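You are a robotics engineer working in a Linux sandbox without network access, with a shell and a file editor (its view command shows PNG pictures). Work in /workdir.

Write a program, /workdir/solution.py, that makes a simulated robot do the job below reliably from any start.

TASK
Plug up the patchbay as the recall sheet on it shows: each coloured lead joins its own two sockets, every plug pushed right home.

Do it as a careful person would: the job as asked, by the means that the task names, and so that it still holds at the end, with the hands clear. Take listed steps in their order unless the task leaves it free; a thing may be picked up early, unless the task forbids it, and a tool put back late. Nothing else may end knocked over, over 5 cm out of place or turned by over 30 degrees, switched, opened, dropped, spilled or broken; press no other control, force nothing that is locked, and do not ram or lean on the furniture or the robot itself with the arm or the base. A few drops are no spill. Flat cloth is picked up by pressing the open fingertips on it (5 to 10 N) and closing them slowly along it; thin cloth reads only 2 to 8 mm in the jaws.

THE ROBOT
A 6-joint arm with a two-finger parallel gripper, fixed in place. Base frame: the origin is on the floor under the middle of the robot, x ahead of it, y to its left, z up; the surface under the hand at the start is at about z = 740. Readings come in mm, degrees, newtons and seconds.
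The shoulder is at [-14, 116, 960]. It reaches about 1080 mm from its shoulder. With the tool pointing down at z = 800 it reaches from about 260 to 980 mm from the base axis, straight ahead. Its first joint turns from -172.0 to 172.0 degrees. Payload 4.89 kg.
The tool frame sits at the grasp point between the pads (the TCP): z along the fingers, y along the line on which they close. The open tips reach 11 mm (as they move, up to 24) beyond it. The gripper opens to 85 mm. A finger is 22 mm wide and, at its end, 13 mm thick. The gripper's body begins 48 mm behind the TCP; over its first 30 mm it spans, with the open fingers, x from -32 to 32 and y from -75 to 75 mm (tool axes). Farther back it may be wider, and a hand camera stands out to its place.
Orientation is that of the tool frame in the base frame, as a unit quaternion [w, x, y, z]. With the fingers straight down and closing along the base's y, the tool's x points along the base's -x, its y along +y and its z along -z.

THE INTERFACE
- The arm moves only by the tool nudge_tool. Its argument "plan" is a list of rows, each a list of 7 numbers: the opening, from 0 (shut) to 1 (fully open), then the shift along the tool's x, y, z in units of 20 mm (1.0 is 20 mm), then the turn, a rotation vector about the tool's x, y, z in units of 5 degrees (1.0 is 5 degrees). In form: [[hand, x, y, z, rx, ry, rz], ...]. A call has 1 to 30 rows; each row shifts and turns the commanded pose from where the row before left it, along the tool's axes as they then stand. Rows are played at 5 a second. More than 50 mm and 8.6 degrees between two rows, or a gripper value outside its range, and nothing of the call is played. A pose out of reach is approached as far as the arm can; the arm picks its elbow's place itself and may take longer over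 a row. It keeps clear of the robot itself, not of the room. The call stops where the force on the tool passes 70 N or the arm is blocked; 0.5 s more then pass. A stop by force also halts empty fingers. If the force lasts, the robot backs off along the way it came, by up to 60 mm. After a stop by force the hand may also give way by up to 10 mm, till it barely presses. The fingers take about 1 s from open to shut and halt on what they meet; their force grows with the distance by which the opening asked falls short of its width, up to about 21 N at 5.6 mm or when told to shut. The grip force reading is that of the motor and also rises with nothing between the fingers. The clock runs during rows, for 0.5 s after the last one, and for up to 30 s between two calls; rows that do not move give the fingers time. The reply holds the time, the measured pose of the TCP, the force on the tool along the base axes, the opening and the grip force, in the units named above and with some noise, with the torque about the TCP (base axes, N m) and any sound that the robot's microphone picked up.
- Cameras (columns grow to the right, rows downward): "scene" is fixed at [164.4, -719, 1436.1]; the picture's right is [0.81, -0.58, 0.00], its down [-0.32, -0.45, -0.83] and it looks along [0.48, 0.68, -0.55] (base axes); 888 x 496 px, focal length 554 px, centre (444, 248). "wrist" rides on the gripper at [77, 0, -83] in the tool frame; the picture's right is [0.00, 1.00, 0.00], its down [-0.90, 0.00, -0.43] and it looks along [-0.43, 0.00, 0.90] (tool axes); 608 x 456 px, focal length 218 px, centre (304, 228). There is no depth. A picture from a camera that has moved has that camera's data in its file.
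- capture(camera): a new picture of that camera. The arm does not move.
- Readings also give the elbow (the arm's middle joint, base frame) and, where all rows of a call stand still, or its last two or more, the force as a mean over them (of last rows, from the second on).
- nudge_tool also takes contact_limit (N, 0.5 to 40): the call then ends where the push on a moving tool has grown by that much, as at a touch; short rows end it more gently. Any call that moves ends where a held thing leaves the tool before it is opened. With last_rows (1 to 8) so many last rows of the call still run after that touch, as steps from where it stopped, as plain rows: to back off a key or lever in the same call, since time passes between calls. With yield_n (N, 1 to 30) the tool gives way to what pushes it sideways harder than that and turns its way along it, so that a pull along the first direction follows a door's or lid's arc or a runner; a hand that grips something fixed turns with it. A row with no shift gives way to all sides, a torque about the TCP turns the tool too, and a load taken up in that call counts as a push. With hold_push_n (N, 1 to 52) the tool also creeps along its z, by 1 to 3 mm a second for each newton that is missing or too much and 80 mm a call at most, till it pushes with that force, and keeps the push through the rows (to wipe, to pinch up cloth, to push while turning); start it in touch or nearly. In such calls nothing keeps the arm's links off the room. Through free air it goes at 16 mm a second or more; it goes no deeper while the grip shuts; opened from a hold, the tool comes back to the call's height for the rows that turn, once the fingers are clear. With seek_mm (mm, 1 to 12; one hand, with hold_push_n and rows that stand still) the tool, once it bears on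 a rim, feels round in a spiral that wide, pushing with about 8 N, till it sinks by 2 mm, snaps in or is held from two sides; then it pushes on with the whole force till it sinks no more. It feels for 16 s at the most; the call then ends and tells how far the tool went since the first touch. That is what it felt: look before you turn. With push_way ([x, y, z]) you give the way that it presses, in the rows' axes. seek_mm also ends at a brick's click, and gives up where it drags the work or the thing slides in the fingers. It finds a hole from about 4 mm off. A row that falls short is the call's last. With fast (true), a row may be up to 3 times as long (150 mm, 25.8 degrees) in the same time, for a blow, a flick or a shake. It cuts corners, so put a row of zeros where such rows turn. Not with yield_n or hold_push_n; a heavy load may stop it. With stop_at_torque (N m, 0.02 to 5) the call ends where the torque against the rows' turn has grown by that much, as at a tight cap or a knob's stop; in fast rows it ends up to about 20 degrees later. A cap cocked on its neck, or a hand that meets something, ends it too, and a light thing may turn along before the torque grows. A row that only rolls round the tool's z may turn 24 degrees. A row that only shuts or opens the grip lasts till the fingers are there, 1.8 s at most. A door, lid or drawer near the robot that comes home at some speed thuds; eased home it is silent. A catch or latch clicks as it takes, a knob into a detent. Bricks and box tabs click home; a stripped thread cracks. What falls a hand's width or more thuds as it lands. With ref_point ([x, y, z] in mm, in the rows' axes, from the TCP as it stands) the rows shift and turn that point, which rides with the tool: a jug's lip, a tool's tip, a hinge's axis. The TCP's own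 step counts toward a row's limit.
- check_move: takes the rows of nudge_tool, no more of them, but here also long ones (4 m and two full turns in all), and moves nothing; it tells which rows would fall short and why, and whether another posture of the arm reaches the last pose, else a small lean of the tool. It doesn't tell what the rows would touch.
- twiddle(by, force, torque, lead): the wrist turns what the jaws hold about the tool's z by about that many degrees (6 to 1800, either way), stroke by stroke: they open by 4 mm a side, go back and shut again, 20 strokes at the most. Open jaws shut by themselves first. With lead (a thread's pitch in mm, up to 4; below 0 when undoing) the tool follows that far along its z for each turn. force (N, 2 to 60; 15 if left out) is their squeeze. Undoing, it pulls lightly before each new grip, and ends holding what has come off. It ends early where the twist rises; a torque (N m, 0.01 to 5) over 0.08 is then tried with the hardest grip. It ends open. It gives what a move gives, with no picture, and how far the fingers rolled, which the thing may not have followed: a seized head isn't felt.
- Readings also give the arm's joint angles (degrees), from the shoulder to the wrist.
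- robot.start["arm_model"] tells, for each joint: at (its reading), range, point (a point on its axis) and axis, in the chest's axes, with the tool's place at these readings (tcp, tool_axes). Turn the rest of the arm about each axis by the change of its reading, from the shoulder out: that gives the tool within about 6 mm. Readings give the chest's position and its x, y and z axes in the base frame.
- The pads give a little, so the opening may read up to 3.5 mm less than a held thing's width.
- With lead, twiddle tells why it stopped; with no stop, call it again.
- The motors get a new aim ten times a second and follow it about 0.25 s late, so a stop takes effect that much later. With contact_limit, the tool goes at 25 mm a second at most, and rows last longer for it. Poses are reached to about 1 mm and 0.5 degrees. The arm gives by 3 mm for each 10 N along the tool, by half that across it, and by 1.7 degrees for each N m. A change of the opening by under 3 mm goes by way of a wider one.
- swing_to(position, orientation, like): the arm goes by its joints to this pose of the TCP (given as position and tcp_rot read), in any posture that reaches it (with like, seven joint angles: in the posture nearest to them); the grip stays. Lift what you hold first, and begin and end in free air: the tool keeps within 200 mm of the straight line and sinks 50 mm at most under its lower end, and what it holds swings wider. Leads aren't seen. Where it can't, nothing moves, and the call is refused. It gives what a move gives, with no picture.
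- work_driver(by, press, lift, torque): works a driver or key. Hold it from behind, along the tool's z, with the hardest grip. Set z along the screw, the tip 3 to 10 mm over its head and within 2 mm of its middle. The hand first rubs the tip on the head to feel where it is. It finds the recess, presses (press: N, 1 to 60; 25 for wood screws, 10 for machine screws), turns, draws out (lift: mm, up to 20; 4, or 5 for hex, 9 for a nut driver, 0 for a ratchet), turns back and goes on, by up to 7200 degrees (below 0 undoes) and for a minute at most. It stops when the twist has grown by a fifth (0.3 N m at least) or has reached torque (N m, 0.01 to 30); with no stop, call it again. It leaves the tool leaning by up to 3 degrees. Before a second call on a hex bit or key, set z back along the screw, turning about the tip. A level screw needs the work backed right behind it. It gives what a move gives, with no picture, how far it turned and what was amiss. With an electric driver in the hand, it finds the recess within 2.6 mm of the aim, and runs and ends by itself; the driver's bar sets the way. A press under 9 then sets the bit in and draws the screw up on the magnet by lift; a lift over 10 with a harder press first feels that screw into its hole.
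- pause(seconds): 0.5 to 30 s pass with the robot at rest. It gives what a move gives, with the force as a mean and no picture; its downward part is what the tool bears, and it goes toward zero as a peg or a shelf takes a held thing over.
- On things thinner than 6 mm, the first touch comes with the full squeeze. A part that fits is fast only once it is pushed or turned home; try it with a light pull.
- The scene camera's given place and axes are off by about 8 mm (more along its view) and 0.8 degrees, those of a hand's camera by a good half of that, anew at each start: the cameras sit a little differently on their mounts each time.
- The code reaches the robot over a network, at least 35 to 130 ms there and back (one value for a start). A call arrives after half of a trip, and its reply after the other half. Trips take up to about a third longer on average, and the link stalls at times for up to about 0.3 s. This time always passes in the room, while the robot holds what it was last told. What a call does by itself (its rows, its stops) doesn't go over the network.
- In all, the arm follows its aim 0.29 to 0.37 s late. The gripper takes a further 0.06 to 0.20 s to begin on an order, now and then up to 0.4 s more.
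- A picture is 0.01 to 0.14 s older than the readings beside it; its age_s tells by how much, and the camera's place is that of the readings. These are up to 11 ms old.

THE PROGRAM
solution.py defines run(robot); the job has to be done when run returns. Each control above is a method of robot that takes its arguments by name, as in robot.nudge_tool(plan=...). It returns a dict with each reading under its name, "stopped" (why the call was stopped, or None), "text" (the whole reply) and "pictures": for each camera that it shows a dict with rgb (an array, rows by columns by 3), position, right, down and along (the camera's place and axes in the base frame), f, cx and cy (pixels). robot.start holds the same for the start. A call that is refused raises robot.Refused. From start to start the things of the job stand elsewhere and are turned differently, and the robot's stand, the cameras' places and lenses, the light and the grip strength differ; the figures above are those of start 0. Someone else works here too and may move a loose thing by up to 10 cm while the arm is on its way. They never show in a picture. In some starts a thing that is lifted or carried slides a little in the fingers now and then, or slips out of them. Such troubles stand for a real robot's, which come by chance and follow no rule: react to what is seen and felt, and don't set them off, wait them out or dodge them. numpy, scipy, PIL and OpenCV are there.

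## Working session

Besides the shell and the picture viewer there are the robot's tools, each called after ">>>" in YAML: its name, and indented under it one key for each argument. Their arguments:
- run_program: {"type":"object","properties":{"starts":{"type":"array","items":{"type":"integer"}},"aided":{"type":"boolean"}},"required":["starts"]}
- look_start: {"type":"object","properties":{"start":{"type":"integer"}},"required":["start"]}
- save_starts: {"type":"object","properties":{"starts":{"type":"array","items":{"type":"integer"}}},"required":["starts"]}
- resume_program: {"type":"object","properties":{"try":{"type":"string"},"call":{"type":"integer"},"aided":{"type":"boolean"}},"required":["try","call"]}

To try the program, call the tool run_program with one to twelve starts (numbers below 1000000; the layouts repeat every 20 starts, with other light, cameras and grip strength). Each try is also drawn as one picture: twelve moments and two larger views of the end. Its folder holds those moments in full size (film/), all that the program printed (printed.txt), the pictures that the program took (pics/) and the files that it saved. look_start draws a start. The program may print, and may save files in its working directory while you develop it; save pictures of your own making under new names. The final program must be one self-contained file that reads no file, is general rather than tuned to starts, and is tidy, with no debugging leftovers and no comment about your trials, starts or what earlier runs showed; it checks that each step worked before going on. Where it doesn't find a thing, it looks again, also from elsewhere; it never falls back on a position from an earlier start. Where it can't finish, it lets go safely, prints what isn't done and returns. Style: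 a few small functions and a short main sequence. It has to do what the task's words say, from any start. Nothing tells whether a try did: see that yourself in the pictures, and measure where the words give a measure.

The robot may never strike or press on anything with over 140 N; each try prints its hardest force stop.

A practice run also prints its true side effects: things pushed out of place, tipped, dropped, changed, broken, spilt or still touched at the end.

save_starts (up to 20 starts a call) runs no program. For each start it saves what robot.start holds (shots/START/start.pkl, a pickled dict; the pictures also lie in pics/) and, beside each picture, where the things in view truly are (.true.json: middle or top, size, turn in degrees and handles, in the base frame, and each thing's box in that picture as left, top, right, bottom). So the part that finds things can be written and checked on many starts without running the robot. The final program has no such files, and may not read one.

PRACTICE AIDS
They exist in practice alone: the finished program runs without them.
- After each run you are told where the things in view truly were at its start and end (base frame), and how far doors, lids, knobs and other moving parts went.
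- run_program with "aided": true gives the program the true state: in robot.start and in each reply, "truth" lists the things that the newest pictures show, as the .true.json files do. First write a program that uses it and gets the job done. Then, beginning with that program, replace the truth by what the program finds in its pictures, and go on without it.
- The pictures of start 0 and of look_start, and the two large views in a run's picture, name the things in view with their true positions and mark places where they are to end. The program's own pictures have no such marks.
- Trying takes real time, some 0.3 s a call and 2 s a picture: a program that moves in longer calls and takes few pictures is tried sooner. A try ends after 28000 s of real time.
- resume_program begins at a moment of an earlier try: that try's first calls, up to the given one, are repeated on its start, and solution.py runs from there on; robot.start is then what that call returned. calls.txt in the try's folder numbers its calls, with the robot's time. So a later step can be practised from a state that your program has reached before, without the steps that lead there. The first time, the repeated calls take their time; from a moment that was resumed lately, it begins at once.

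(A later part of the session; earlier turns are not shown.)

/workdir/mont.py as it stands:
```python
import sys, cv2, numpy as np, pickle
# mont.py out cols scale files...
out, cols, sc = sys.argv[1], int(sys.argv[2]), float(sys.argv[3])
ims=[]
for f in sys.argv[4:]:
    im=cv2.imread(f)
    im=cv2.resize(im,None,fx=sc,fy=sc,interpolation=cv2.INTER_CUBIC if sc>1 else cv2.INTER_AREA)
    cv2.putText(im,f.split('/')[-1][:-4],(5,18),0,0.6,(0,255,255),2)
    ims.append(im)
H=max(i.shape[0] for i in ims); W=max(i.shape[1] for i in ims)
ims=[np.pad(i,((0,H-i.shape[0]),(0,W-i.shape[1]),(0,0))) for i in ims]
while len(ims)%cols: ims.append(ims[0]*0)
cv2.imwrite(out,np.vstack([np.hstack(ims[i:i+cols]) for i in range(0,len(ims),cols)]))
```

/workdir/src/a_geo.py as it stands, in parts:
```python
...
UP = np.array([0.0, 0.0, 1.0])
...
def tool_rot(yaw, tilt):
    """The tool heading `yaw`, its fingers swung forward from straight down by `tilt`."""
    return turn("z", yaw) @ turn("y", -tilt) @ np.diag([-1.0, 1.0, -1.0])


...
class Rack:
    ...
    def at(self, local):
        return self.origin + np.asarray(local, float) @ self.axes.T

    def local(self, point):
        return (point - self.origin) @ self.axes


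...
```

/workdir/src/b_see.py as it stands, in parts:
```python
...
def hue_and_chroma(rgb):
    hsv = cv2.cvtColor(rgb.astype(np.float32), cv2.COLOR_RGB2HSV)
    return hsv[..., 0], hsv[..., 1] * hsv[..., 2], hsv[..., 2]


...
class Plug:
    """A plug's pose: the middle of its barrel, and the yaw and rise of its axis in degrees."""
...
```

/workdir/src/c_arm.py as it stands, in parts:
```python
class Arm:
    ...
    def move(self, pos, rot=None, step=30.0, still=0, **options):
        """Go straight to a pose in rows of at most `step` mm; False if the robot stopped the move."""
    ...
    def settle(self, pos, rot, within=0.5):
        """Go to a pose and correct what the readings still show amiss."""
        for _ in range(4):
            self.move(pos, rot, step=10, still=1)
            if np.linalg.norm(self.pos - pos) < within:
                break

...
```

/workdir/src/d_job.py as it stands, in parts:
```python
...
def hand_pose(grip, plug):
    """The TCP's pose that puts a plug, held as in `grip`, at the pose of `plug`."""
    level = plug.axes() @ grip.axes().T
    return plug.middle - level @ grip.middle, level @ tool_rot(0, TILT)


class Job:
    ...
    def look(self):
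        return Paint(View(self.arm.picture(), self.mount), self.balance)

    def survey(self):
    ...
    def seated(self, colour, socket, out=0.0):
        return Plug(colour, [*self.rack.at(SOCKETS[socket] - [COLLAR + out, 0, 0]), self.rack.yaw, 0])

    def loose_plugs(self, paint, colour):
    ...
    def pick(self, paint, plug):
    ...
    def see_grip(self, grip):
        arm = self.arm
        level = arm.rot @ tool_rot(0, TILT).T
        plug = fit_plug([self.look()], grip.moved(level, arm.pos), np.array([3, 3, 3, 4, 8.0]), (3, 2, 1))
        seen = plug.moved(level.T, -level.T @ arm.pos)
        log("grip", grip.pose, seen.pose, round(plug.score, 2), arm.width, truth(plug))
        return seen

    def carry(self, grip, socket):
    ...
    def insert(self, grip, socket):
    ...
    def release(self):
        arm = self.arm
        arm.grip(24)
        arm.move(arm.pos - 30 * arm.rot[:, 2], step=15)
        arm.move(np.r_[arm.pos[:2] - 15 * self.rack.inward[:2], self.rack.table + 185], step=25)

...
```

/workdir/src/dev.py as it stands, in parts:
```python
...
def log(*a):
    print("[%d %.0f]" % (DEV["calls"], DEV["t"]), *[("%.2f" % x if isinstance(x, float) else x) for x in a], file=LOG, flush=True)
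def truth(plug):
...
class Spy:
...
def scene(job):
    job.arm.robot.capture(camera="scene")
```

View /workdir/tmp/a.png

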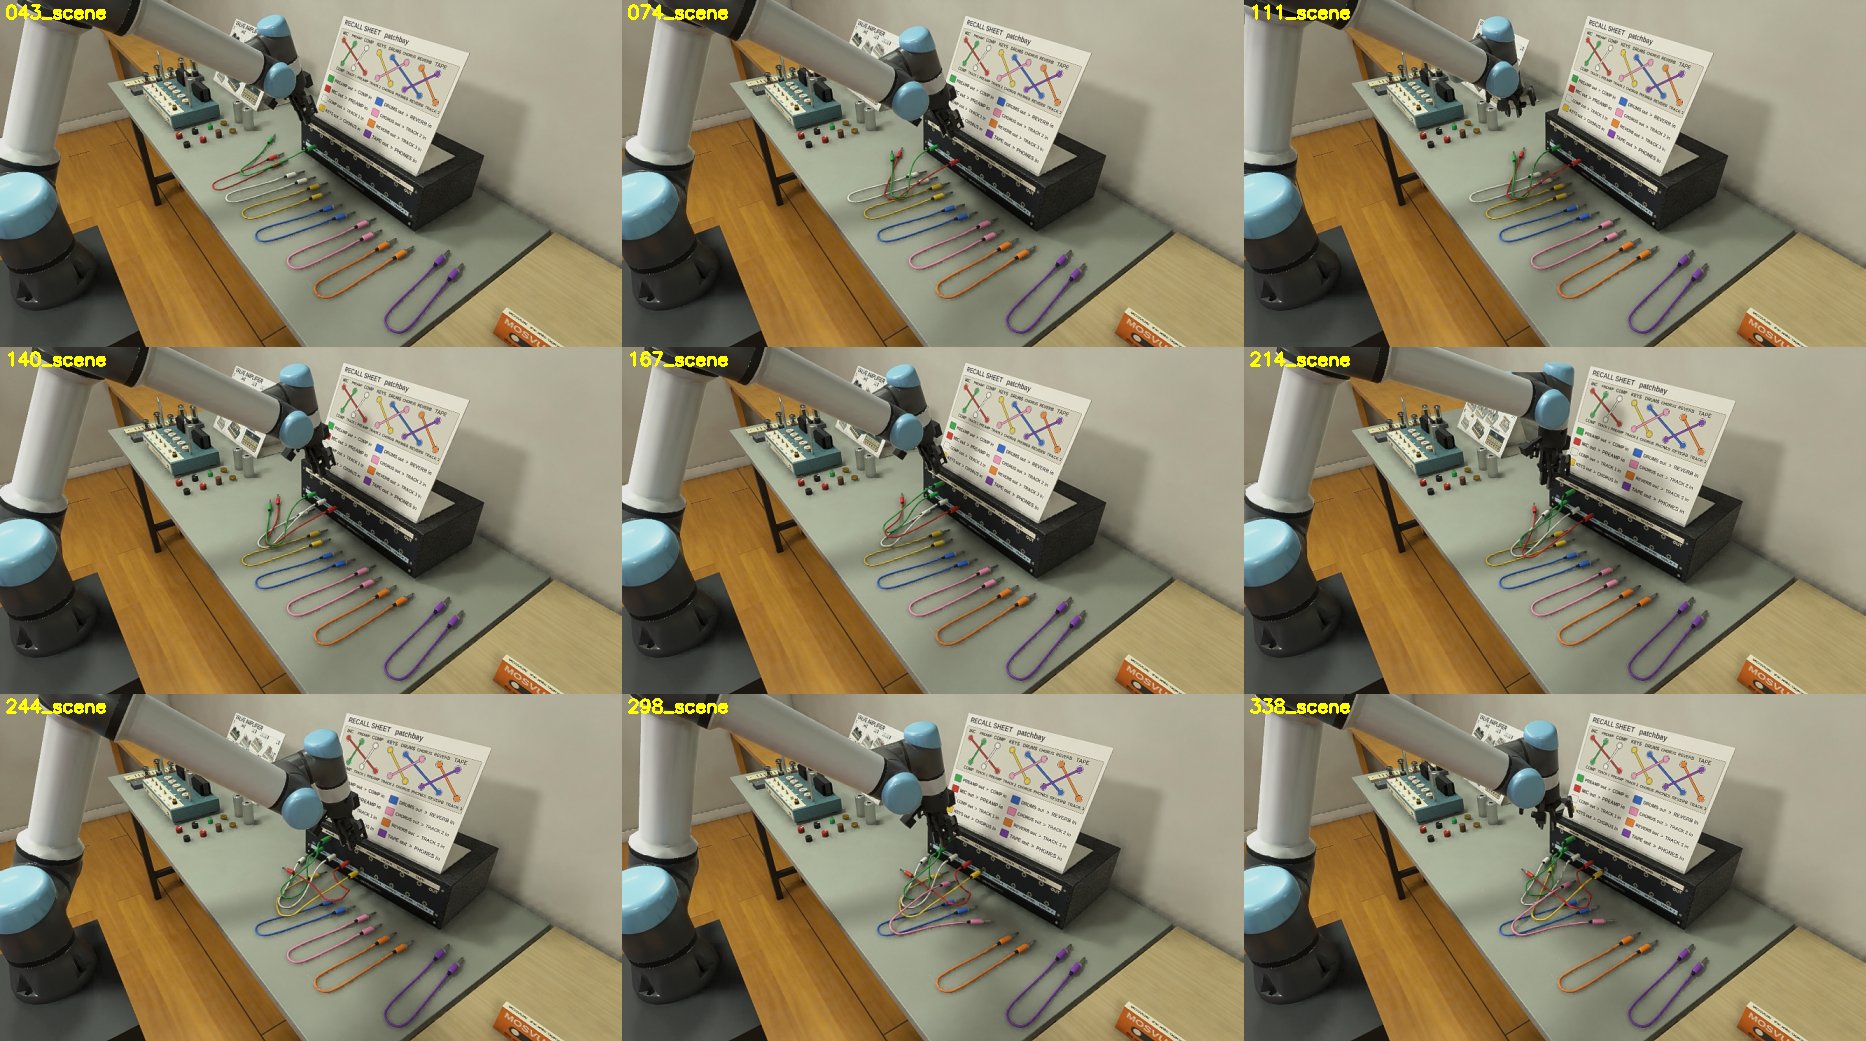

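```bash
cd /workdir; tail -n +91 runs/007_start0/log.txt | grep -v "hover\|fit \|HEARD" | cut -c1-150 | sed 's/array//g; s/np.float64//g; s/np.float32//g' | grep -v "search.*\[\]" | head -70; ls runs/007_start0/pics/*wrist.png | sed 's/.*\///; s/_wrist.png//' | head -60 | tr '\n' ' '; ls -l --time-style=full-iso runs/007_start0/pics/*scene.png | awk '{print $7}' | cut -c1-8 | tr '\n' ' '
```

```text
[192 307] fit2 [-115.2   14.6    7.6] [-8.  -0.8] 0.98 T err [-0.1  0.7  0.2] yaw 0.0 tilt 90
[194 312] down False [-1.4 -0.7 -1.6] [ 0.  -0.5  0.1]
[196 315] shut 13.90 [-1.4 -0.7 -0.8] [-0.3  0.   0.2]
[197 318] lifted [-0.4  0.6 -0.2] 13.90
[198 320] carried [-0.9  1.  -3. ] 13.90
[200 322] grip [  6.2   0.  -19.8  -0.   -0.3] [  6.8   0.3 -19.4  -1.2   1.3] 0.82 13.90 T err [-0.   0.2  0.7] yaw -1.4 tilt 91
[205 330] enter True [-21.    0.3   1. ] [-3.  -1.8 -1.2]
[206 334] push [-8.5 -0.6 -0.8] [ 2.2 -3.3 -1. ] None stopped in row 14: the force on the tool changed by as much as was asked; the commanded pose now
[210 338] == pink 11
[212 340] search pink (-110, 0) [(([-110., -194.,    7.]), (-4.0), (0.99))]
[214 342] search pink (-110, 110) [(([ -91., -149.,    7.]), (-4.0), (0.95))]
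[216 345] search pink (-110, -110) [(([ -90., -150.,    7.]), (-4.0), (1.0)), (([-110., -192.,    7.]), (-4.0)
[220 350] fit2 [ -89.5 -150.3    6.3] [-4.4 -1.6] 0.95 None
[222 355] down False [ 0.  -0.7 -0.8] [-0.1  0.3  0.2]
[224 358] shut 14.20 [-0.1 -0.6  0.1] [ 0.1 -0.   0. ]
[225 361] lifted [ 0.  -0.1 -0.1] 14.20
[226 364] carried [ 0.5  0.8 -0.6] 14.20
[228 367] grip [  5.    0.  -20.6   0.    0. ] [  3.2  -0.1 -19.4  -2.    4.9] 0.70 14.20 None
[233 373] enter False [-34.8   1.2   2.5] [-4.9  4.1  4.6]
[237 379] == pink 11
[239 382] search pink (-110, -220) [(([-113., -159.,    7.]), (-36.0), (0.98)), (([-80.,  32.,   7.]), (-4.0),
[243 388] fit2 [-89.6  19.6  19.5] [ 15.1 -23.5] 0.77 None
[245 393] down True [ 1.8  0.  -1.4] [-0.3  0.2  1.8]
[247 395] shut 13.50 [ 1.4 -0.2 -1.3] [-0.2 -0.1  1.2]
[248 398] lifted [-0.1  0.1 -0.3] 13.50
[249 400] carried [ 0.   0.7 -0.3] 13.50
[251 403] grip [  3.2   0.  -19.8  -0.   -0.3] [  3.9   0.6 -21.4  -0.7   7.8] 0.64 13.50 None
[256 409] enter False [-33.6   2.8   1.6] [-5.5  6.   5.3]
[261 415] == yellow 3
[271 427] search yellow (-110, -220) [(([-80.,  75.,   7.]), (-12.0), (0.6))]
[275 434] fit2 [-77.8  76.6   5.6] [-2.8  1.4] 0.36 None
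[277 438] down False [ 0.3 -0.4  5.1] [-1.7 -0.3  1.9]
[279 441] shut 0.00 [ 0.3 -0.5  6.3] [0.  0.3 0.9]
[282 446] == yellow 3
[284 448] search yellow (-110, 110) [(([-71., 117.,   7.]), (36.0), (0.96))]
[288 454] fit2 [-72.1 117.9   6.1] [47.6 -2.2] 0.42 T err [ 0.8  2.7 -1.5] yaw 7.6 tilt 90
[293 462] down False [ 5.8 -7.1 31.4] [ 4.9 -7.5  8.9]
[295 469] shut 42.50 [ 6.1 -8.  32.8] [ 5.  -9.4  8.4]
[299 480] == blue 14
[301 483] search blue (-110, -220) [(([-123.,  -47.,    7.]), (-4.0), (0.68))]
[303 485] search blue (-110, -330) [(([-118.,  -95.,    7.]), (-12.0), (0.93)), (([-124.,  -47.,    7.]), (-12
[307 492] fit2 [-116.9  -93.1    7.4] [-10.8  -1. ] 0.92 T err [-0.   0.5  0. ] yaw 0.2 tilt 90
[309 496] down False [ 0.6 -0.6  3.1] [0.  0.3 1.5]
[311 499] shut 14.20 [ 0.6 -0.4  4.4] [0.3 0.8 2.6]
[312 502] lifted [ 0.5  1.2 -2.7] 12.30
[313 503] carried [-0.4 -0.6  0.9] 0.00
[315 506] grip [  4.4   0.  -24.9   0.   -0. ] [  4.4   0.  -24.9  -0.   -0. ] 0.00 0.00 None
[320 514] enter True [-20.7   0.3  -0.2] [-0.1  0.   0.4]
[321 519] push [ 6.1 -0.6 -0.2] [ 0.1 -0.3  0.1] None None
[325 523] == blue 4
[327 525] search blue (-110, -110) [(([-105.,  -36.,    7.]), (4.0), (0.94)), (([ -89., -108.,    7.]), (-4.0)
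[331 531] fit2 [-105.5  -37.     7.6] [ 5.2 -0.7] 1.00 T err [-0.3  0.1  0.3] yaw 0.2 tilt 90
[334 537] down False [-0.4 -0.1  3.2] [0.9 1.  1.8]
[336 540] shut 13.60 [-0.9  0.7  4.3] [ 0.6 -0.2  1.7]
[337 543] lifted [-0.2  0.6 -1. ] 13.60
[338 544] carried [ 0.5  0.2 -1. ] 13.60
[340 546] grip [  5.8  -0.  -24.8  -0.   -0.1] [  5.9   0.2 -29.6   2.    0.1] 0.09 13.60 T err [5.1 0.4 8.1] yaw -4.2 tilt 52
[345 554] enter True [-20.2   0.9  -0.3] [-0.4  1.2 -1.3]
[346 559] push [ 6.3  1.5 -0.8] [-2.7 -0.6  0.1] None None
[350 563] == purple 13
[352 565] search purple (-110, -110) [(([ -39., -400.,    7.]), (4.0), (0.95)), (([ -28., -353.,    7.]), (12.
[356 572] fit2 [ -28.6 -352.9    7. ] [ 9.1 -0.5] 0.98 None
[358 577] down False [ 0.1  1.  -1.2] [ 0.  -0.7  0.4]
[360 580] shut 14.20 [-0.4  1.1 -0.2] [0.  0.1 0.1]
[361 583] lifted [-0.3 -0.3  0.3] 14.20
[362 587] carried [ 1.2 -0.4 -0.2] 14.20
[364 590] grip [  5.3  -0.  -20.3  -0.    0.1] [  4.2   0.8 -19.4   1.9   1. ] 0.82 14.20 None
[366 594] enter True [-20.    0.6   0.3] [ 0.1 -0.9 -0.1]
[367 598] push [-5.3  1.7 -1.2] [ 0.6 -0.8 -1.1] None stopped in row 15: the force on the tool changed by as much as was asked; the commanded pose now
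[371 602] == pink 5
000 002 005 007 010 012 015 018 020 023 034 045 047 050 061 076 078 081 095 098 100 113 115 118 128 142 144 146 159 169 171 173 175 189 191 193 203 216 218 220 222 224 233 246 248 250 252 254 263 275 277 279 288 300 302 304 306 308 310 312 00:00:00 00:00:00 00:00:00 00:00:00 00:00:00 00:00:00 00:00:00 00:00:00 00:00:00 00:00:00 00:00:00 00:00:00 00:00:00 00:00:00 00:00:00 00:00:00 00:00:00 
```

```bash
cd /workdir; P=runs/007_start0/pics; python3 mont.py tmp/a.png 3 1 $P/045_wrist.png $P/076_wrist.png $P/081_wrist.png $P/171_wrist.png $P/193_wrist.png $P/203_wrist.png
```

```text
(no output)
```

View /workdir/tmp/a.png

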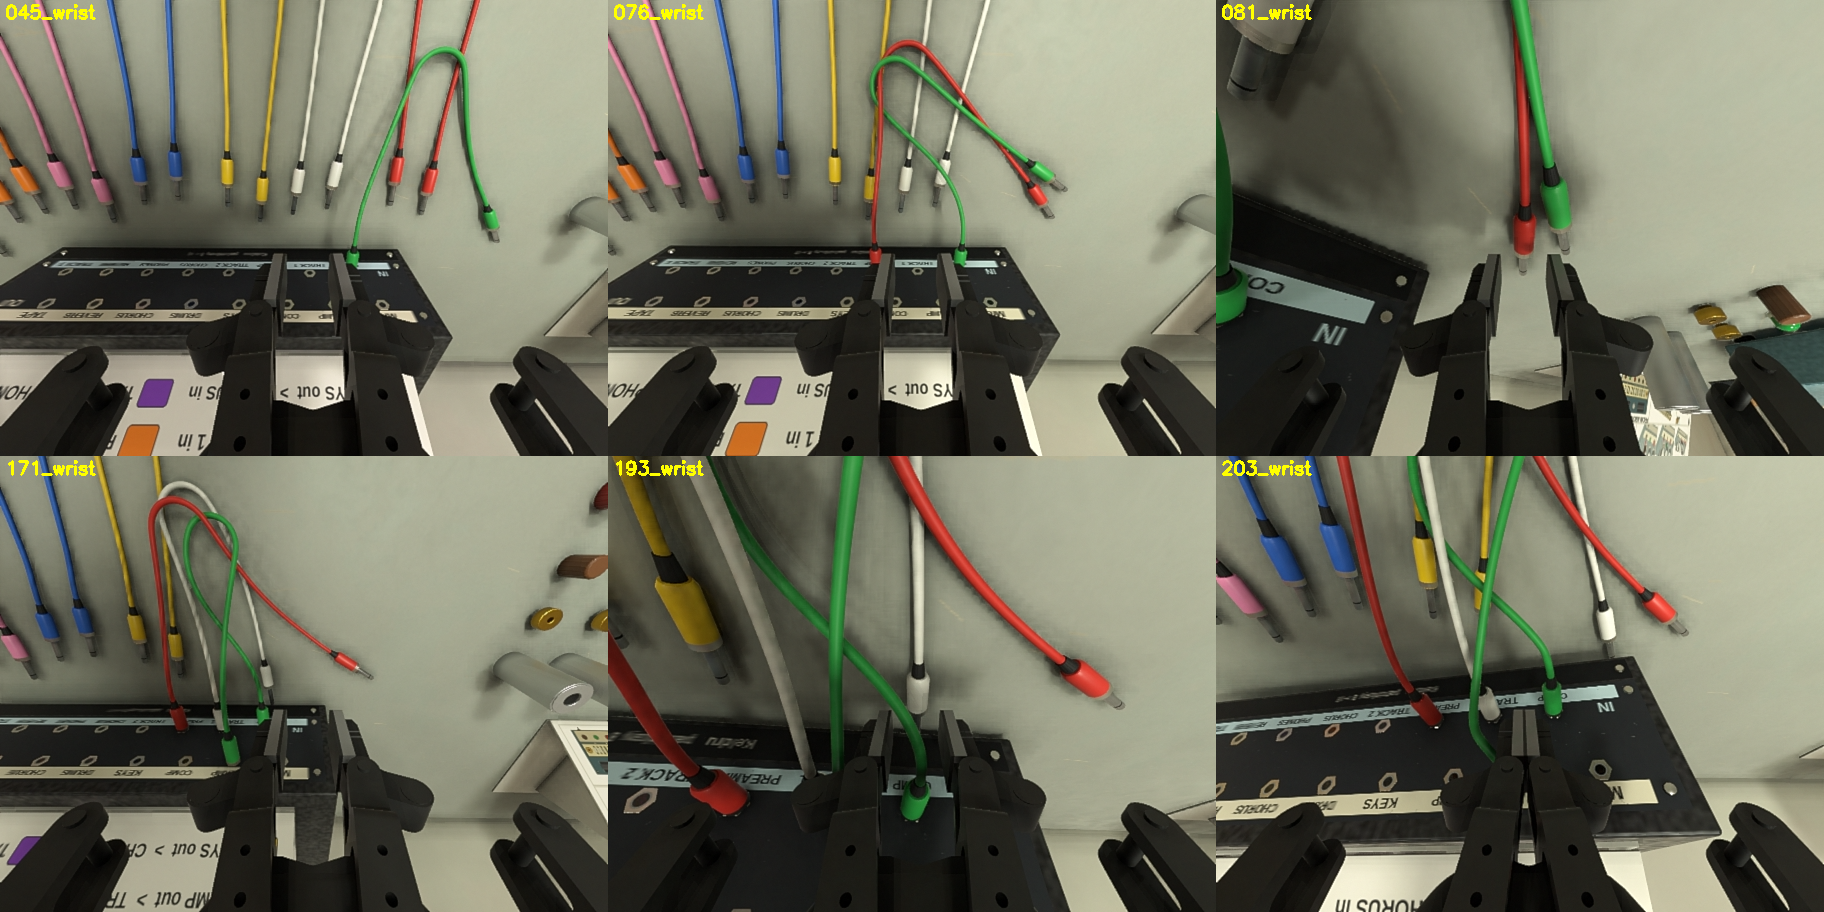

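```bash
cd /workdir; sed -i 's/print("\[%d %.0f\]" % (DEV\["calls"\], DEV\["t"\])/print("[%d %.0f %.0f]" % (DEV["calls"], DEV["t"], time.time()-T0)/; s/^LOG = /T0 = time.time()\nLOG = /' src/dev.py
cat > tmp/main.py <<'E'
def top(job,y,tag):
    job.arm.move(job.rack.at([-200,y,260]),tool_rot(job.rack.yaw,5),step=45,still=1)
    p=job.look(); cv2.imwrite(tag+'.png',p.view.rgb[:,:,::-1]); return p
def place(job,grip,x,y,yaw):
    arm,rack=job.arm,job.rack
    pos,rot=hand_pose(grip,Plug(None,[*rack.at([x,y,7]),rack.yaw+yaw,0]))
    arm.move(arm.pos+40*UP,step=20); arm.move(pos+40*UP,rot,step=20); arm.move(pos+10*UP,rot,step=20); arm.move(pos,rot,step=3,contact_limit=3)
    log('placed',arm.force,arm.width)
    job.release()
def fetch(job,c,y,tag):
    p=top(job,y,tag); pl=job.loose_plugs(p,c)
    log(tag,[(job.rack.local(q.middle).round(),float(q.yaw)) for q in pl]); return p,pl
def run(robot):
    job = Job(Spy(robot)); arm=job.arm
    job.survey(); rack=job.rack
    p,pl=fetch(job,'yellow',0,'a'); 
    g=job.pick(p,min(pl,key=lambda q:q.middle[1])); job.carry(g,12); job.insert(g,12); job.release(); job.plugged[12]='yellow'
    p,pl=fetch(job,'yellow',60,'b'); g=job.pick(p,pl[0]); place(job,g,-260,170,90)
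    p,pl=fetch(job,'yellow',100,'c'); g=job.pick(p,pl[0]); job.carry(g,3); job.insert(g,3); job.release(); job.plugged[3]='yellow'
    p,pl=fetch(job,'pink',-120,'d'); g=job.pick(p,max(pl,key=lambda q:q.middle[1]))
    job.carry(g,3)
    # rolled insertion
    g=job.see_grip(g)
    def rolled(out):
        t=job.seated('pink',11,out); pos,rot=hand_pose(g,t); Q=Rotation.from_rotvec(t.axis*30,degrees=True).as_matrix()
        return t.middle+Q@(pos-t.middle),Q@rot
    pos,rot=rolled(42); arm.move(pos+rack.at([0,-45,70])-rack.origin,rot,step=15); arm.move(pos,rot,step=10); job.look(); arm.settle(*rolled(34))
    pos,rot=rolled(-6); arm.move(pos,rot,step=2,contact_limit=16); log('rolled',arm.pos-rolled(0)[0],arm.force); cv2.imwrite('e.png',job.look().view.rgb[:,:,::-1]); scene(job)
    job.release(); job.plugged[11]='pink'
    p,pl=fetch(job,'purple',-300,'f'); g=job.pick(p,max(pl,key=lambda q:q.middle[1]))
    pos,rot=hand_pose(g,Plug(None,[*rack.at([-100,-350,7]),rack.yaw,0]))
    for h in (150,300,430):
        arm.move(pos+h*UP,rot,step=20,still=2); log('hang',arm.force); scene(job)
    pos,rot=hand_pose(g,job.seated('purple',13,60))
    arm.move(rack.at([-100,-350,330]),rot,step=20); scene(job)
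    arm.move(pos+30*UP,rot,step=20); scene(job); arm.move(*hand_pose(g,job.seated('purple',13,42)),step=15); job.insert(g,13); job.release(); job.plugged[13]='purple'
    fetch(job,'purple',-250,'g'); scene(job)
E
cat src/a_geo.py src/b_see.py src/c_arm.py src/d_job.py src/dev.py tmp/main.py > solution.py
```

```text
(no output)
```

>>> run_program:
  starts: [0]
  aided: true

```text
start 0: the program ran to its end; ended at 236 s after 141 calls; force stops 0; side effects: none; picture: runs/008_start0/film.png
truly, at the start (base frame, mm): green patch lead middle [644.0, 296.0, 743.0]; green jack plug middle [772.0, 333.0, 747.0], turned -84.0 degrees; green jack plug middle [793.0, 291.0, 747.0], turned -84.0 degrees; red patch lead middle [574.0, 190.0, 743.0]; red jack plug middle [719.0, 221.0, 747.0], turned -86.0 degrees; red jack plug middle [706.0, 176.0, 747.0], turned -86.0 degrees; white patch lead middle [580.0, 95.0, 743.0]; white jack plug middle [713.0, 99.0, 747.0], turned -98.0 degrees; white jack plug middle [723.0, 53.0, 747.0], turned -98.0 degrees; yellow patch lead middle [587.0, 7.0, 743.0]; yellow jack plug middle [735.0, 7.0, 747.0], turned -98.0 degrees; yellow jack plug middle [713.0, -34.0, 747.0], turned -98.0 degrees; blue patch lead middle [573.0, -94.0, 743.0]; blue jack plug middle [706.0, -96.0, 747.0], turned -101.0 degrees; blue jack plug middle [713.0, -142.0, 747.0], turned -101.0 degrees; pink patch lead middle [593.0, -206.0, 743.0]
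truly, at the end (base frame, mm): green patch lead middle [644.0, 296.0, 743.0]; green jack plug middle [772.0, 333.0, 747.0], turned -84.0 degrees; green jack plug middle [793.0, 291.0, 747.0], turned -84.0 degrees; red patch lead middle [574.0, 190.0, 743.0]; red jack plug middle [719.0, 221.0, 747.0], turned -86.0 degrees; red jack plug middle [706.0, 176.0, 747.0], turned -86.0 degrees; white patch lead middle [581.0, 95.0, 743.0]; white jack plug middle [714.0, 99.0, 747.0], turned -98.0 degrees; white jack plug middle [724.0, 54.0, 747.0], turned -98.0 degrees; yellow patch lead middle [680.0, -43.0, 790.0]; yellow jack plug middle [809.0, -6.0, 852.0], turned -90.0 degrees; yellow jack plug middle [810.0, -84.0, 802.0], turned -89.0 degrees; blue patch lead middle [573.0, -94.0, 743.0]; blue jack plug middle [706.0, -96.0, 747.0], turned -101.0 degrees; blue jack plug middle [713.0, -142.0, 747.0], turned -101.0 degrees; pink patch lead middle [638.0, -90.0, 761.0]
```

```bash
cd /workdir; R=$(ls -d runs/* | tail -1); grep -v "hover\|fit " $R/log.txt | sed 's/array//g; s/np.float64//g; s/np.float32//g' | cut -c1-130; python3 mont.py tmp/a.png 3 0.9 $R/{b,c,d,e,f,g}.png;  python3 mont.py tmp/b.png 3 0.7 $(ls $R/pics/*scene.png | tail -6)
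```

```text
[12 20 28] rack [816.7 -44.1 739.9   1. ] [-2.8  0.3  3.2 -0.3  0.2 -0.2] [16, 16, 15, 15] 0.03
[14 26 34] a [(([-115.,   16.,    7.]), -4.0), (([-92.,  56.,   7.]), -4.0)]
[18 32 41] fit2 [-114.9   14.6    6.8] [-7.9 -0.4] 1.00 T err [ 0.3  0.9 -0.3] yaw 0.1 tilt 90
[20 36 44] down True [-0.7  0.2 -1.3] [-0.6  0.1  2.6]
[22 39 48] shut 14.00 [-0.7  0.4 -0.9] [0.2 0.8 1.2]
[23 41 51] lifted [ 0.8 -0.4  0.6] 14.00
[24 43 55] carried [ 0.3 -0.1 -0.4] 14.00
[26 45 59] grip [  5.7  -0.  -19.6   0.   -0.1] [  6.1   0.6 -19.2  -1.3   1. ] 0.88 14.00 T err [0.1 0.2 0.3] yaw -1.1 tilt 90
[31 52 75] enter True [-21.4  -0.    0.3] [-0.5 -4.1 -1. ]
[32 57 87]    HEARD snap
[32 57 87] push [ 0.7 -0.  -0.5] [-0.1 -0.4 -0.8] snap stopped in row 20: the force on the tool changed by as much as was asked; t
[37 64 94] b [(([-62.,  70.,   7.]), 28.0)]
[41 70 102] fit2 [-63.   70.1   7.8] [32.  -0.4] 1.00 T err [-0.2  0.4  0.7] yaw 0.0 tilt 90
[45 77 107] down True [-0.3  0.7 -1.1] [-0.3 -0.4  0.9]
[47 80 112] shut 13.70 [-0.3  0.7 -1.1] [ 0.1 -0.1  0.1]
[51 86 131] placed [-0.1  0.   0.9] 13.70
[56 96 142] c [(([-260.,  170.,    7.]), 108.0)]
[60 104 152] fit2 [-259.6  171.2   11.8] [105.7   1. ] 0.95 T err [ 0.9 -0.  -0.1] yaw 0.7 tilt 92
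[62 109 156] down False [-0.4  0.9 -1.3] [-0.1 -0.1  1.4]
[64 112 161] shut 13.70 [-0.2  0.9 -0.1] [-0.   0.1  0.2]
[65 115 168] lifted [0.4 0.2 0.5] 13.70
[66 119 178] carried [-0.9 -0.5 -1. ] 13.70
[68 121 183] grip [  4.1   0.  -20.4  -0.    0. ] [  5.3   0.6 -21.3   0.3   1.9] 0.97 13.70 T err [ 1.8  0.5 -0.5] yaw 0.5 tilt 9
[73 129 203] enter True [-20.7   0.6  -0.7] [ 0.  -1.   0.3]
[74 134 215]    HEARD snap
[74 134 215] push [ 2.1  0.2 -0.8] [-11.2  -0.6   1.8] snap None
[79 140 225] d [(([-111., -192.,    7.]), -4.0), (([ -90., -150.,    7.]), -4.0)]
[83 146 232] fit2 [ -90.6 -150.3    7.7] [-4.8 -1.2] 0.95 None
[86 152 236] down True [ 0.1 -0.4 -1.6] [-0.2  0.6  0.1]
[88 155 239] shut 13.90 [-0.2 -0.4 -0.6] [ 0.1 -0.2  0. ]
[89 158 244] lifted [-0.7  0.1 -0.7] 13.90
[90 161 251] carried [0.4 1.  0.5] 13.90
[92 163 258] grip [  5.1   0.  -20.   -0.   -0.3] [  5.9   0.2 -20.6  -3.1  11.7] 0.52 13.90 None
[100 176 293] rolled [-17.1  -1.9  -0.5] [-0.5 -0.3 -0.4]
[107 183 309] f [(([ -39., -399.,    7.]), 12.0)]
[111 189 317] fit2 [ -38.5 -398.7    7.1] [ 9.6 -0.9] 0.92 None
[115 196 322] down False [ 1.4 -0.2 -1.5] [ 0.9 -0.4  0.7]
[117 199 325] shut 14.00 [ 1.3 -0.3 -0.5] [-0.   0.1  0.1]
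[118 202 331] hang [-0.2  0.1 -0. ]
[120 205 337] hang [0.2 0.1 0.2]
[122 208 344] hang [0.1 0.3 0.1]
[129 216 366] grip [  3.8   0.  -20.    0.    0.1] [  3.4   0.7 -19.8   1.    1.8] 0.82 14.00 None
[134 224 386] enter True [-20.8   0.9  -0.6] [-1.   0.9 -1.3]
[135 228 397]    HEARD snap
[135 228 397] push [ 0.2  0.4 -0.5] [-0.1  0.2 -0.6] snap stopped in row 19: the force on the tool changed by as much as was asked
[140 235 406] g [(([-141., -298.,    7.]), -76.0)]
```

View /workdir/tmp/a.png

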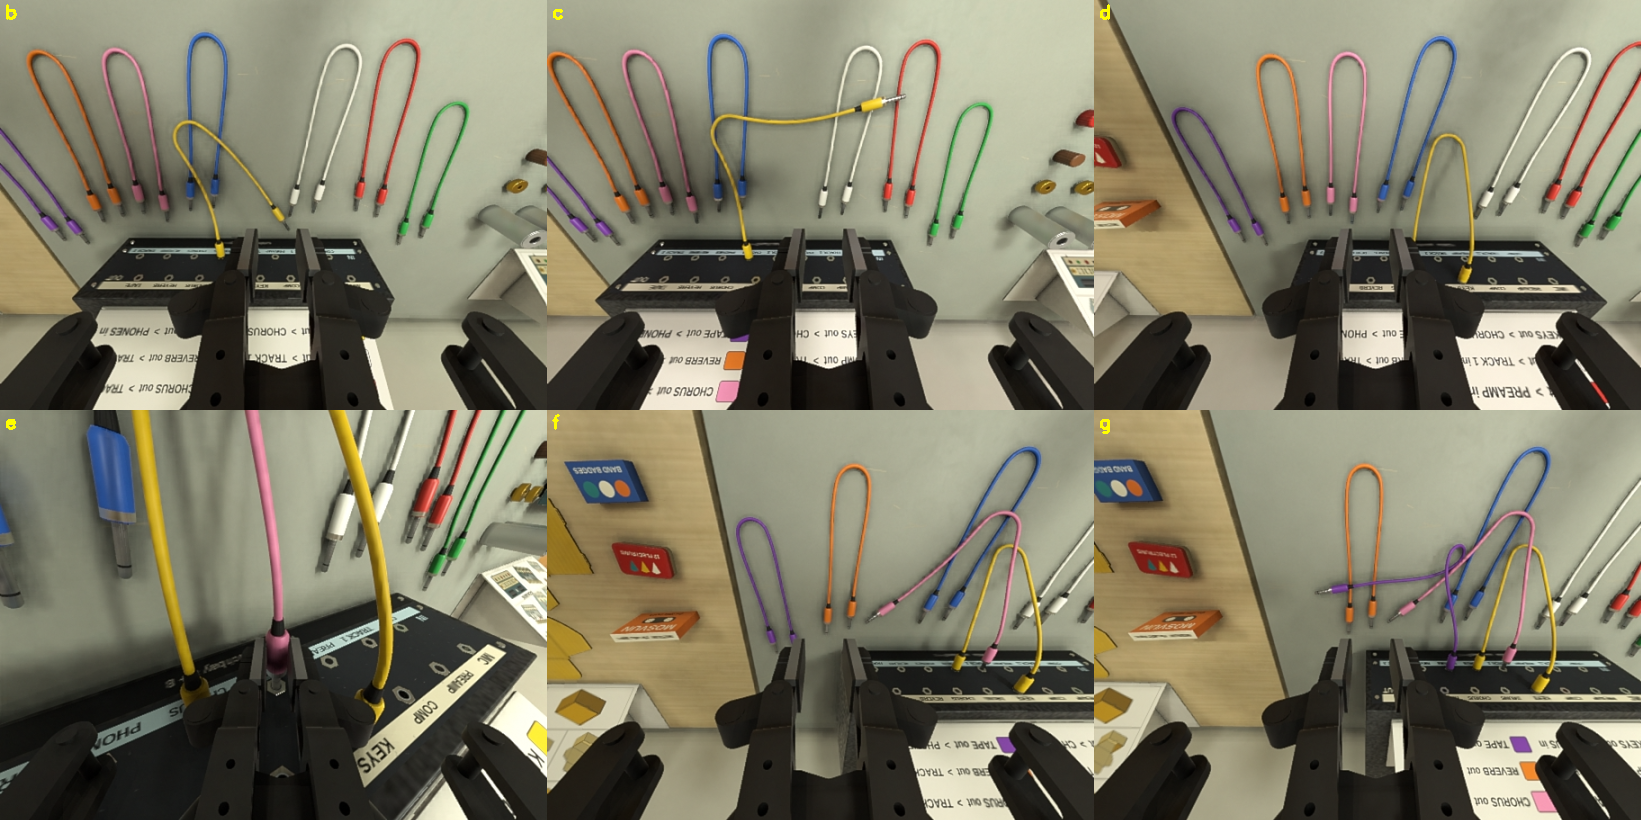

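View /workdir/tmp/b.png

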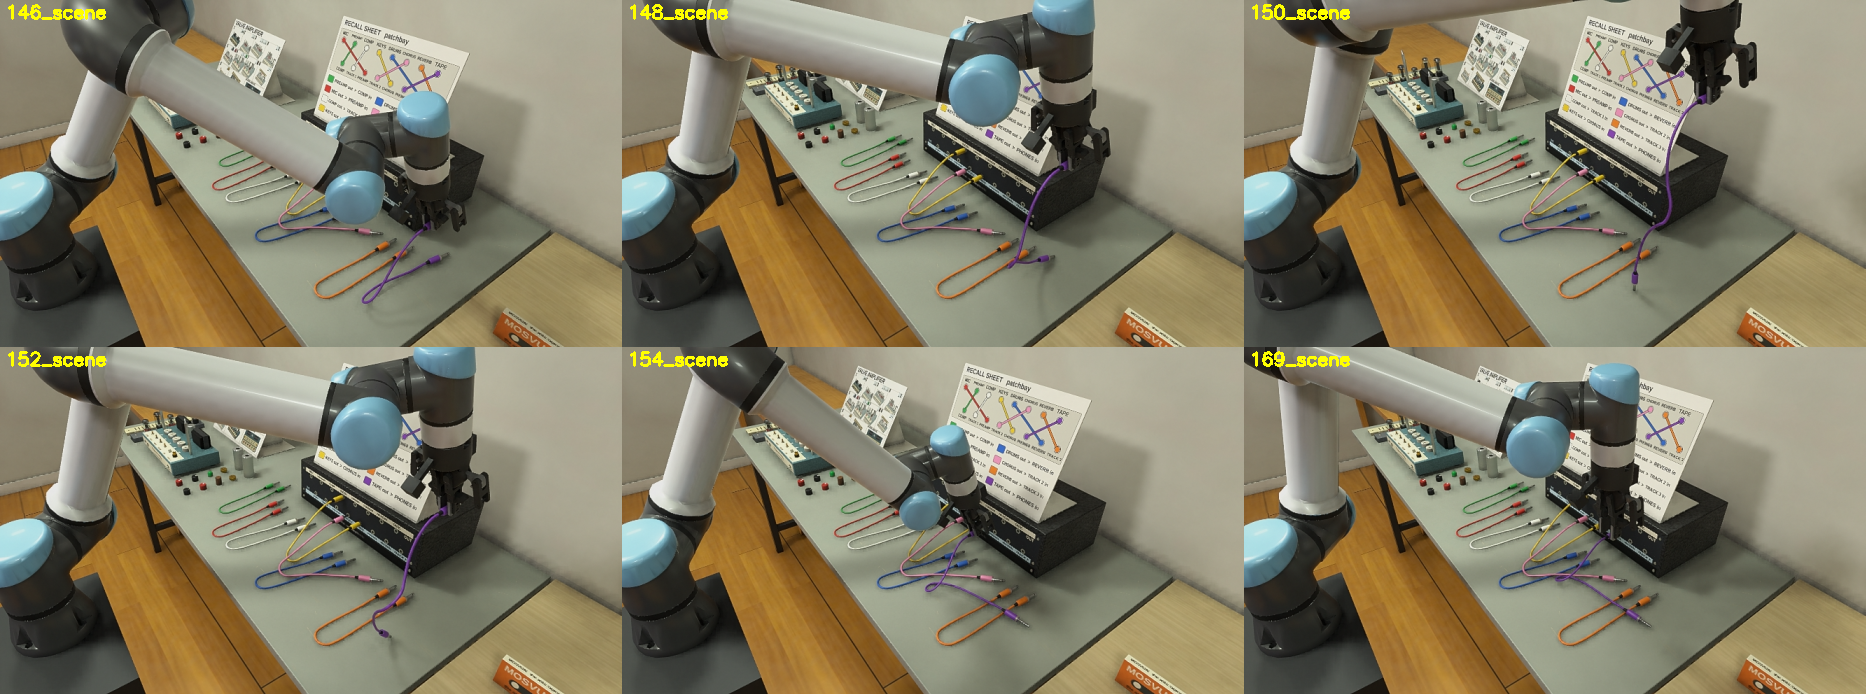

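```bash
cd /workdir && ls && ls runs && cat src/a_geo.py
```

```text
base.py
main.py
mont.py
pics
runs
shots
solution.py
src
start0
tmp
002_start1
003_start0
004_start0
005_start9
006_start21
006_start22
006_start23
006_start24
006_start26
006_start27
006_start32
006_start34
006_start36
006_start37
006_start39
007_start0
008_start0
import cv2
import numpy as np
from scipy import ndimage
from scipy.optimize import least_squares, linear_sum_assignment
from scipy.spatial.transform import Rotation

UP = np.array([0.0, 0.0, 1.0])

# The patchbay, in mm: two staggered rows of eight sockets, each row beside a light label strip.
PITCH, ROW_GAP, LOW_ROW = 52.0, 50.0, 62.5
SOCKETS = np.array([[0.0, PITCH * (3.75 - i - 0.5 * low), LOW_ROW + ROW_GAP * (1 - low)]
                    for low in (0, 1) for i in range(8)])


def turn(axis, degrees):
    return Rotation.from_euler(axis, degrees, degrees=True).as_matrix()


def tool_rot(yaw, tilt):
    """The tool heading `yaw`, its fingers swung forward from straight down by `tilt`."""
    return turn("z", yaw) @ turn("y", -tilt) @ np.diag([-1.0, 1.0, -1.0])


class View:
    """A picture with its camera; `mount` corrects the camera's given place and axes."""

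    def __init__(self, picture, mount=np.zeros(6)):
        self.picture, self.rgb, self.f = picture, picture["rgb"], picture["f"]
        axes = np.column_stack([picture[k] for k in ("right", "down", "along")])
        self.eye = picture["position"] + axes @ mount[:3]
        self.axes = axes @ Rotation.from_rotvec(mount[3:], degrees=True).as_matrix()
        self.centre = np.array([picture["cx"], picture["cy"]]) - 0.5
        self.yaw = np.degrees(np.arctan2(-axes[0, 0], axes[1, 0]))

    def pixel(self, points):
        q = (points - self.eye) @ self.axes
        return self.centre + self.f * q[..., :2] / np.maximum(q[..., 2:], 1e-3)

    def sample(self, image, points):
        uv = self.pixel(points).astype(np.float32)
        return cv2.remap(image, uv[..., 0], uv[..., 1], cv2.INTER_LINEAR)

    def grey(self):
        return self.rgb.astype(np.float32).mean(axis=2)


class Rack:
    """The rack's frame: origin on the table under the middle of the sockets, x into the panel."""

    def __init__(self, pose):
        self.pose, self.origin, self.yaw = np.array(pose), np.array(pose[:3]), pose[3]
        self.axes = turn("z", self.yaw)
        self.inward, self.table = self.axes[:, 0], pose[2]

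    def at(self, local):
        return self.origin + np.asarray(local, float) @ self.axes.T

    def local(self, point):
        return (point - self.origin) @ self.axes


def spot_rack(view, table):
    """Search the table for the two light strips on the dark panel; gives the rack and its contrast."""
    along = np.linspace(-215, 215, 15)
    strips = (LOW_ROW - 14.6, LOW_ROW + ROW_GAP + 14.6)
    light = [(y, z) for y in np.r_[along, [-218, 218] * 3] for z in strips]
    dark = [(y, z) for y in along for z in (30, 75, 100, 142)] + [(y, z) for y in [-229, 229] * 3 for z in strips]
    y, z = np.array(light + dark).T
    grey = cv2.GaussianBlur(view.grey(), (0, 0), 0.7)

    def best(xs, ys, yaws):
        found = []
        for yaw in yaws:
            places = np.stack(np.meshgrid(xs, ys, [table]), -1).reshape(-1, 1, 3)
            seen = np.minimum(view.sample(grey, places + np.column_stack([0 * y, y, z]) @ turn("z", yaw).T), 130)
            score = seen[:, :len(light)].mean(1) - seen[:, len(light):].mean(1)
            found.append((score.max(), *places[score.argmax(), 0], yaw))
        return max(found)

    _, x0, y0, _, yaw = best(np.arange(450, 1100, 8), np.arange(-450, 451, 15), np.arange(-30, 31, 3))
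    near = np.arange(-20, 21)
    score, *pose = best(x0 + near, y0 + 2 * near, yaw + near[::2] / 5)
    return Rack(pose), score


def nut_pattern(step):
    """A socket's hexagonal nut with its dark hole, and the part of it that is compared."""
    y, z = np.meshgrid(*[np.arange(-8, 8.01, step)] * 2)
    flats = np.max([abs(y * np.cos(a) + z * np.sin(a)) for a in np.radians([30, 90, 150])], axis=0)
    nut = cv2.GaussianBlur(((flats < 6.4) & (np.hypot(y, z) > 3.5)).astype(np.float32), (0, 0), 0.5 / step)
    return nut, ((abs(z) < 5.5) & (abs(y) < 8)).astype(np.float32)


def find_nuts(view, rack, reach):
    """The pixels of the empty sockets seen within `reach` mm of where the rack has them."""
    step, grey, found = 0.25, np.sqrt(view.grey()), {}
    nut, mask = nut_pattern(step)
    y, z = np.meshgrid(*[np.arange(-8 - reach, 8.01 + reach, step)] * 2)
    for i, socket in enumerate(SOCKETS):
        points = rack.at(socket + np.stack([0 * y, y, z], -1))
        fit = cv2.matchTemplate(view.sample(grey, points), nut, cv2.TM_CCOEFF_NORMED, mask=mask)
        fit = np.nan_to_num(fit, posinf=0, neginf=0)
        row, col = np.unravel_index(fit.argmax(), fit.shape)
        if fit.max() > 0.75 and 0 < min(row, col) and max(row, col) < len(fit) - 1:
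            found[i] = view.pixel(points[row + len(nut) // 2, col + len(nut) // 2])
    return found


def calibrate(pictures, rack, mount):
    """Fit the rack's pose and the hand camera's mount to the sockets in these pictures."""
    x = np.r_[rack.pose, mount]
    for reach in (10, 4):
        nuts = [find_nuts(View(p, x[4:]), Rack(x[:4]), reach) for p in pictures]

        def misses(x):
            places = Rack(x[:4]).at(SOCKETS)
            off = [View(p, x[4:]).pixel(places[list(n)]) - list(n.values()) for p, n in zip(pictures, nuts) if n]
            return np.r_[np.concatenate(off).ravel(), x[4:] / np.repeat([25, 3], 3)] if off else x * 0

        fit = least_squares(misses, x, loss="soft_l1", f_scale=0.3)
        x = fit.x
    return Rack(x[:4]), x[4:], [len(n) for n in nuts], np.median(abs(fit.fun))
```

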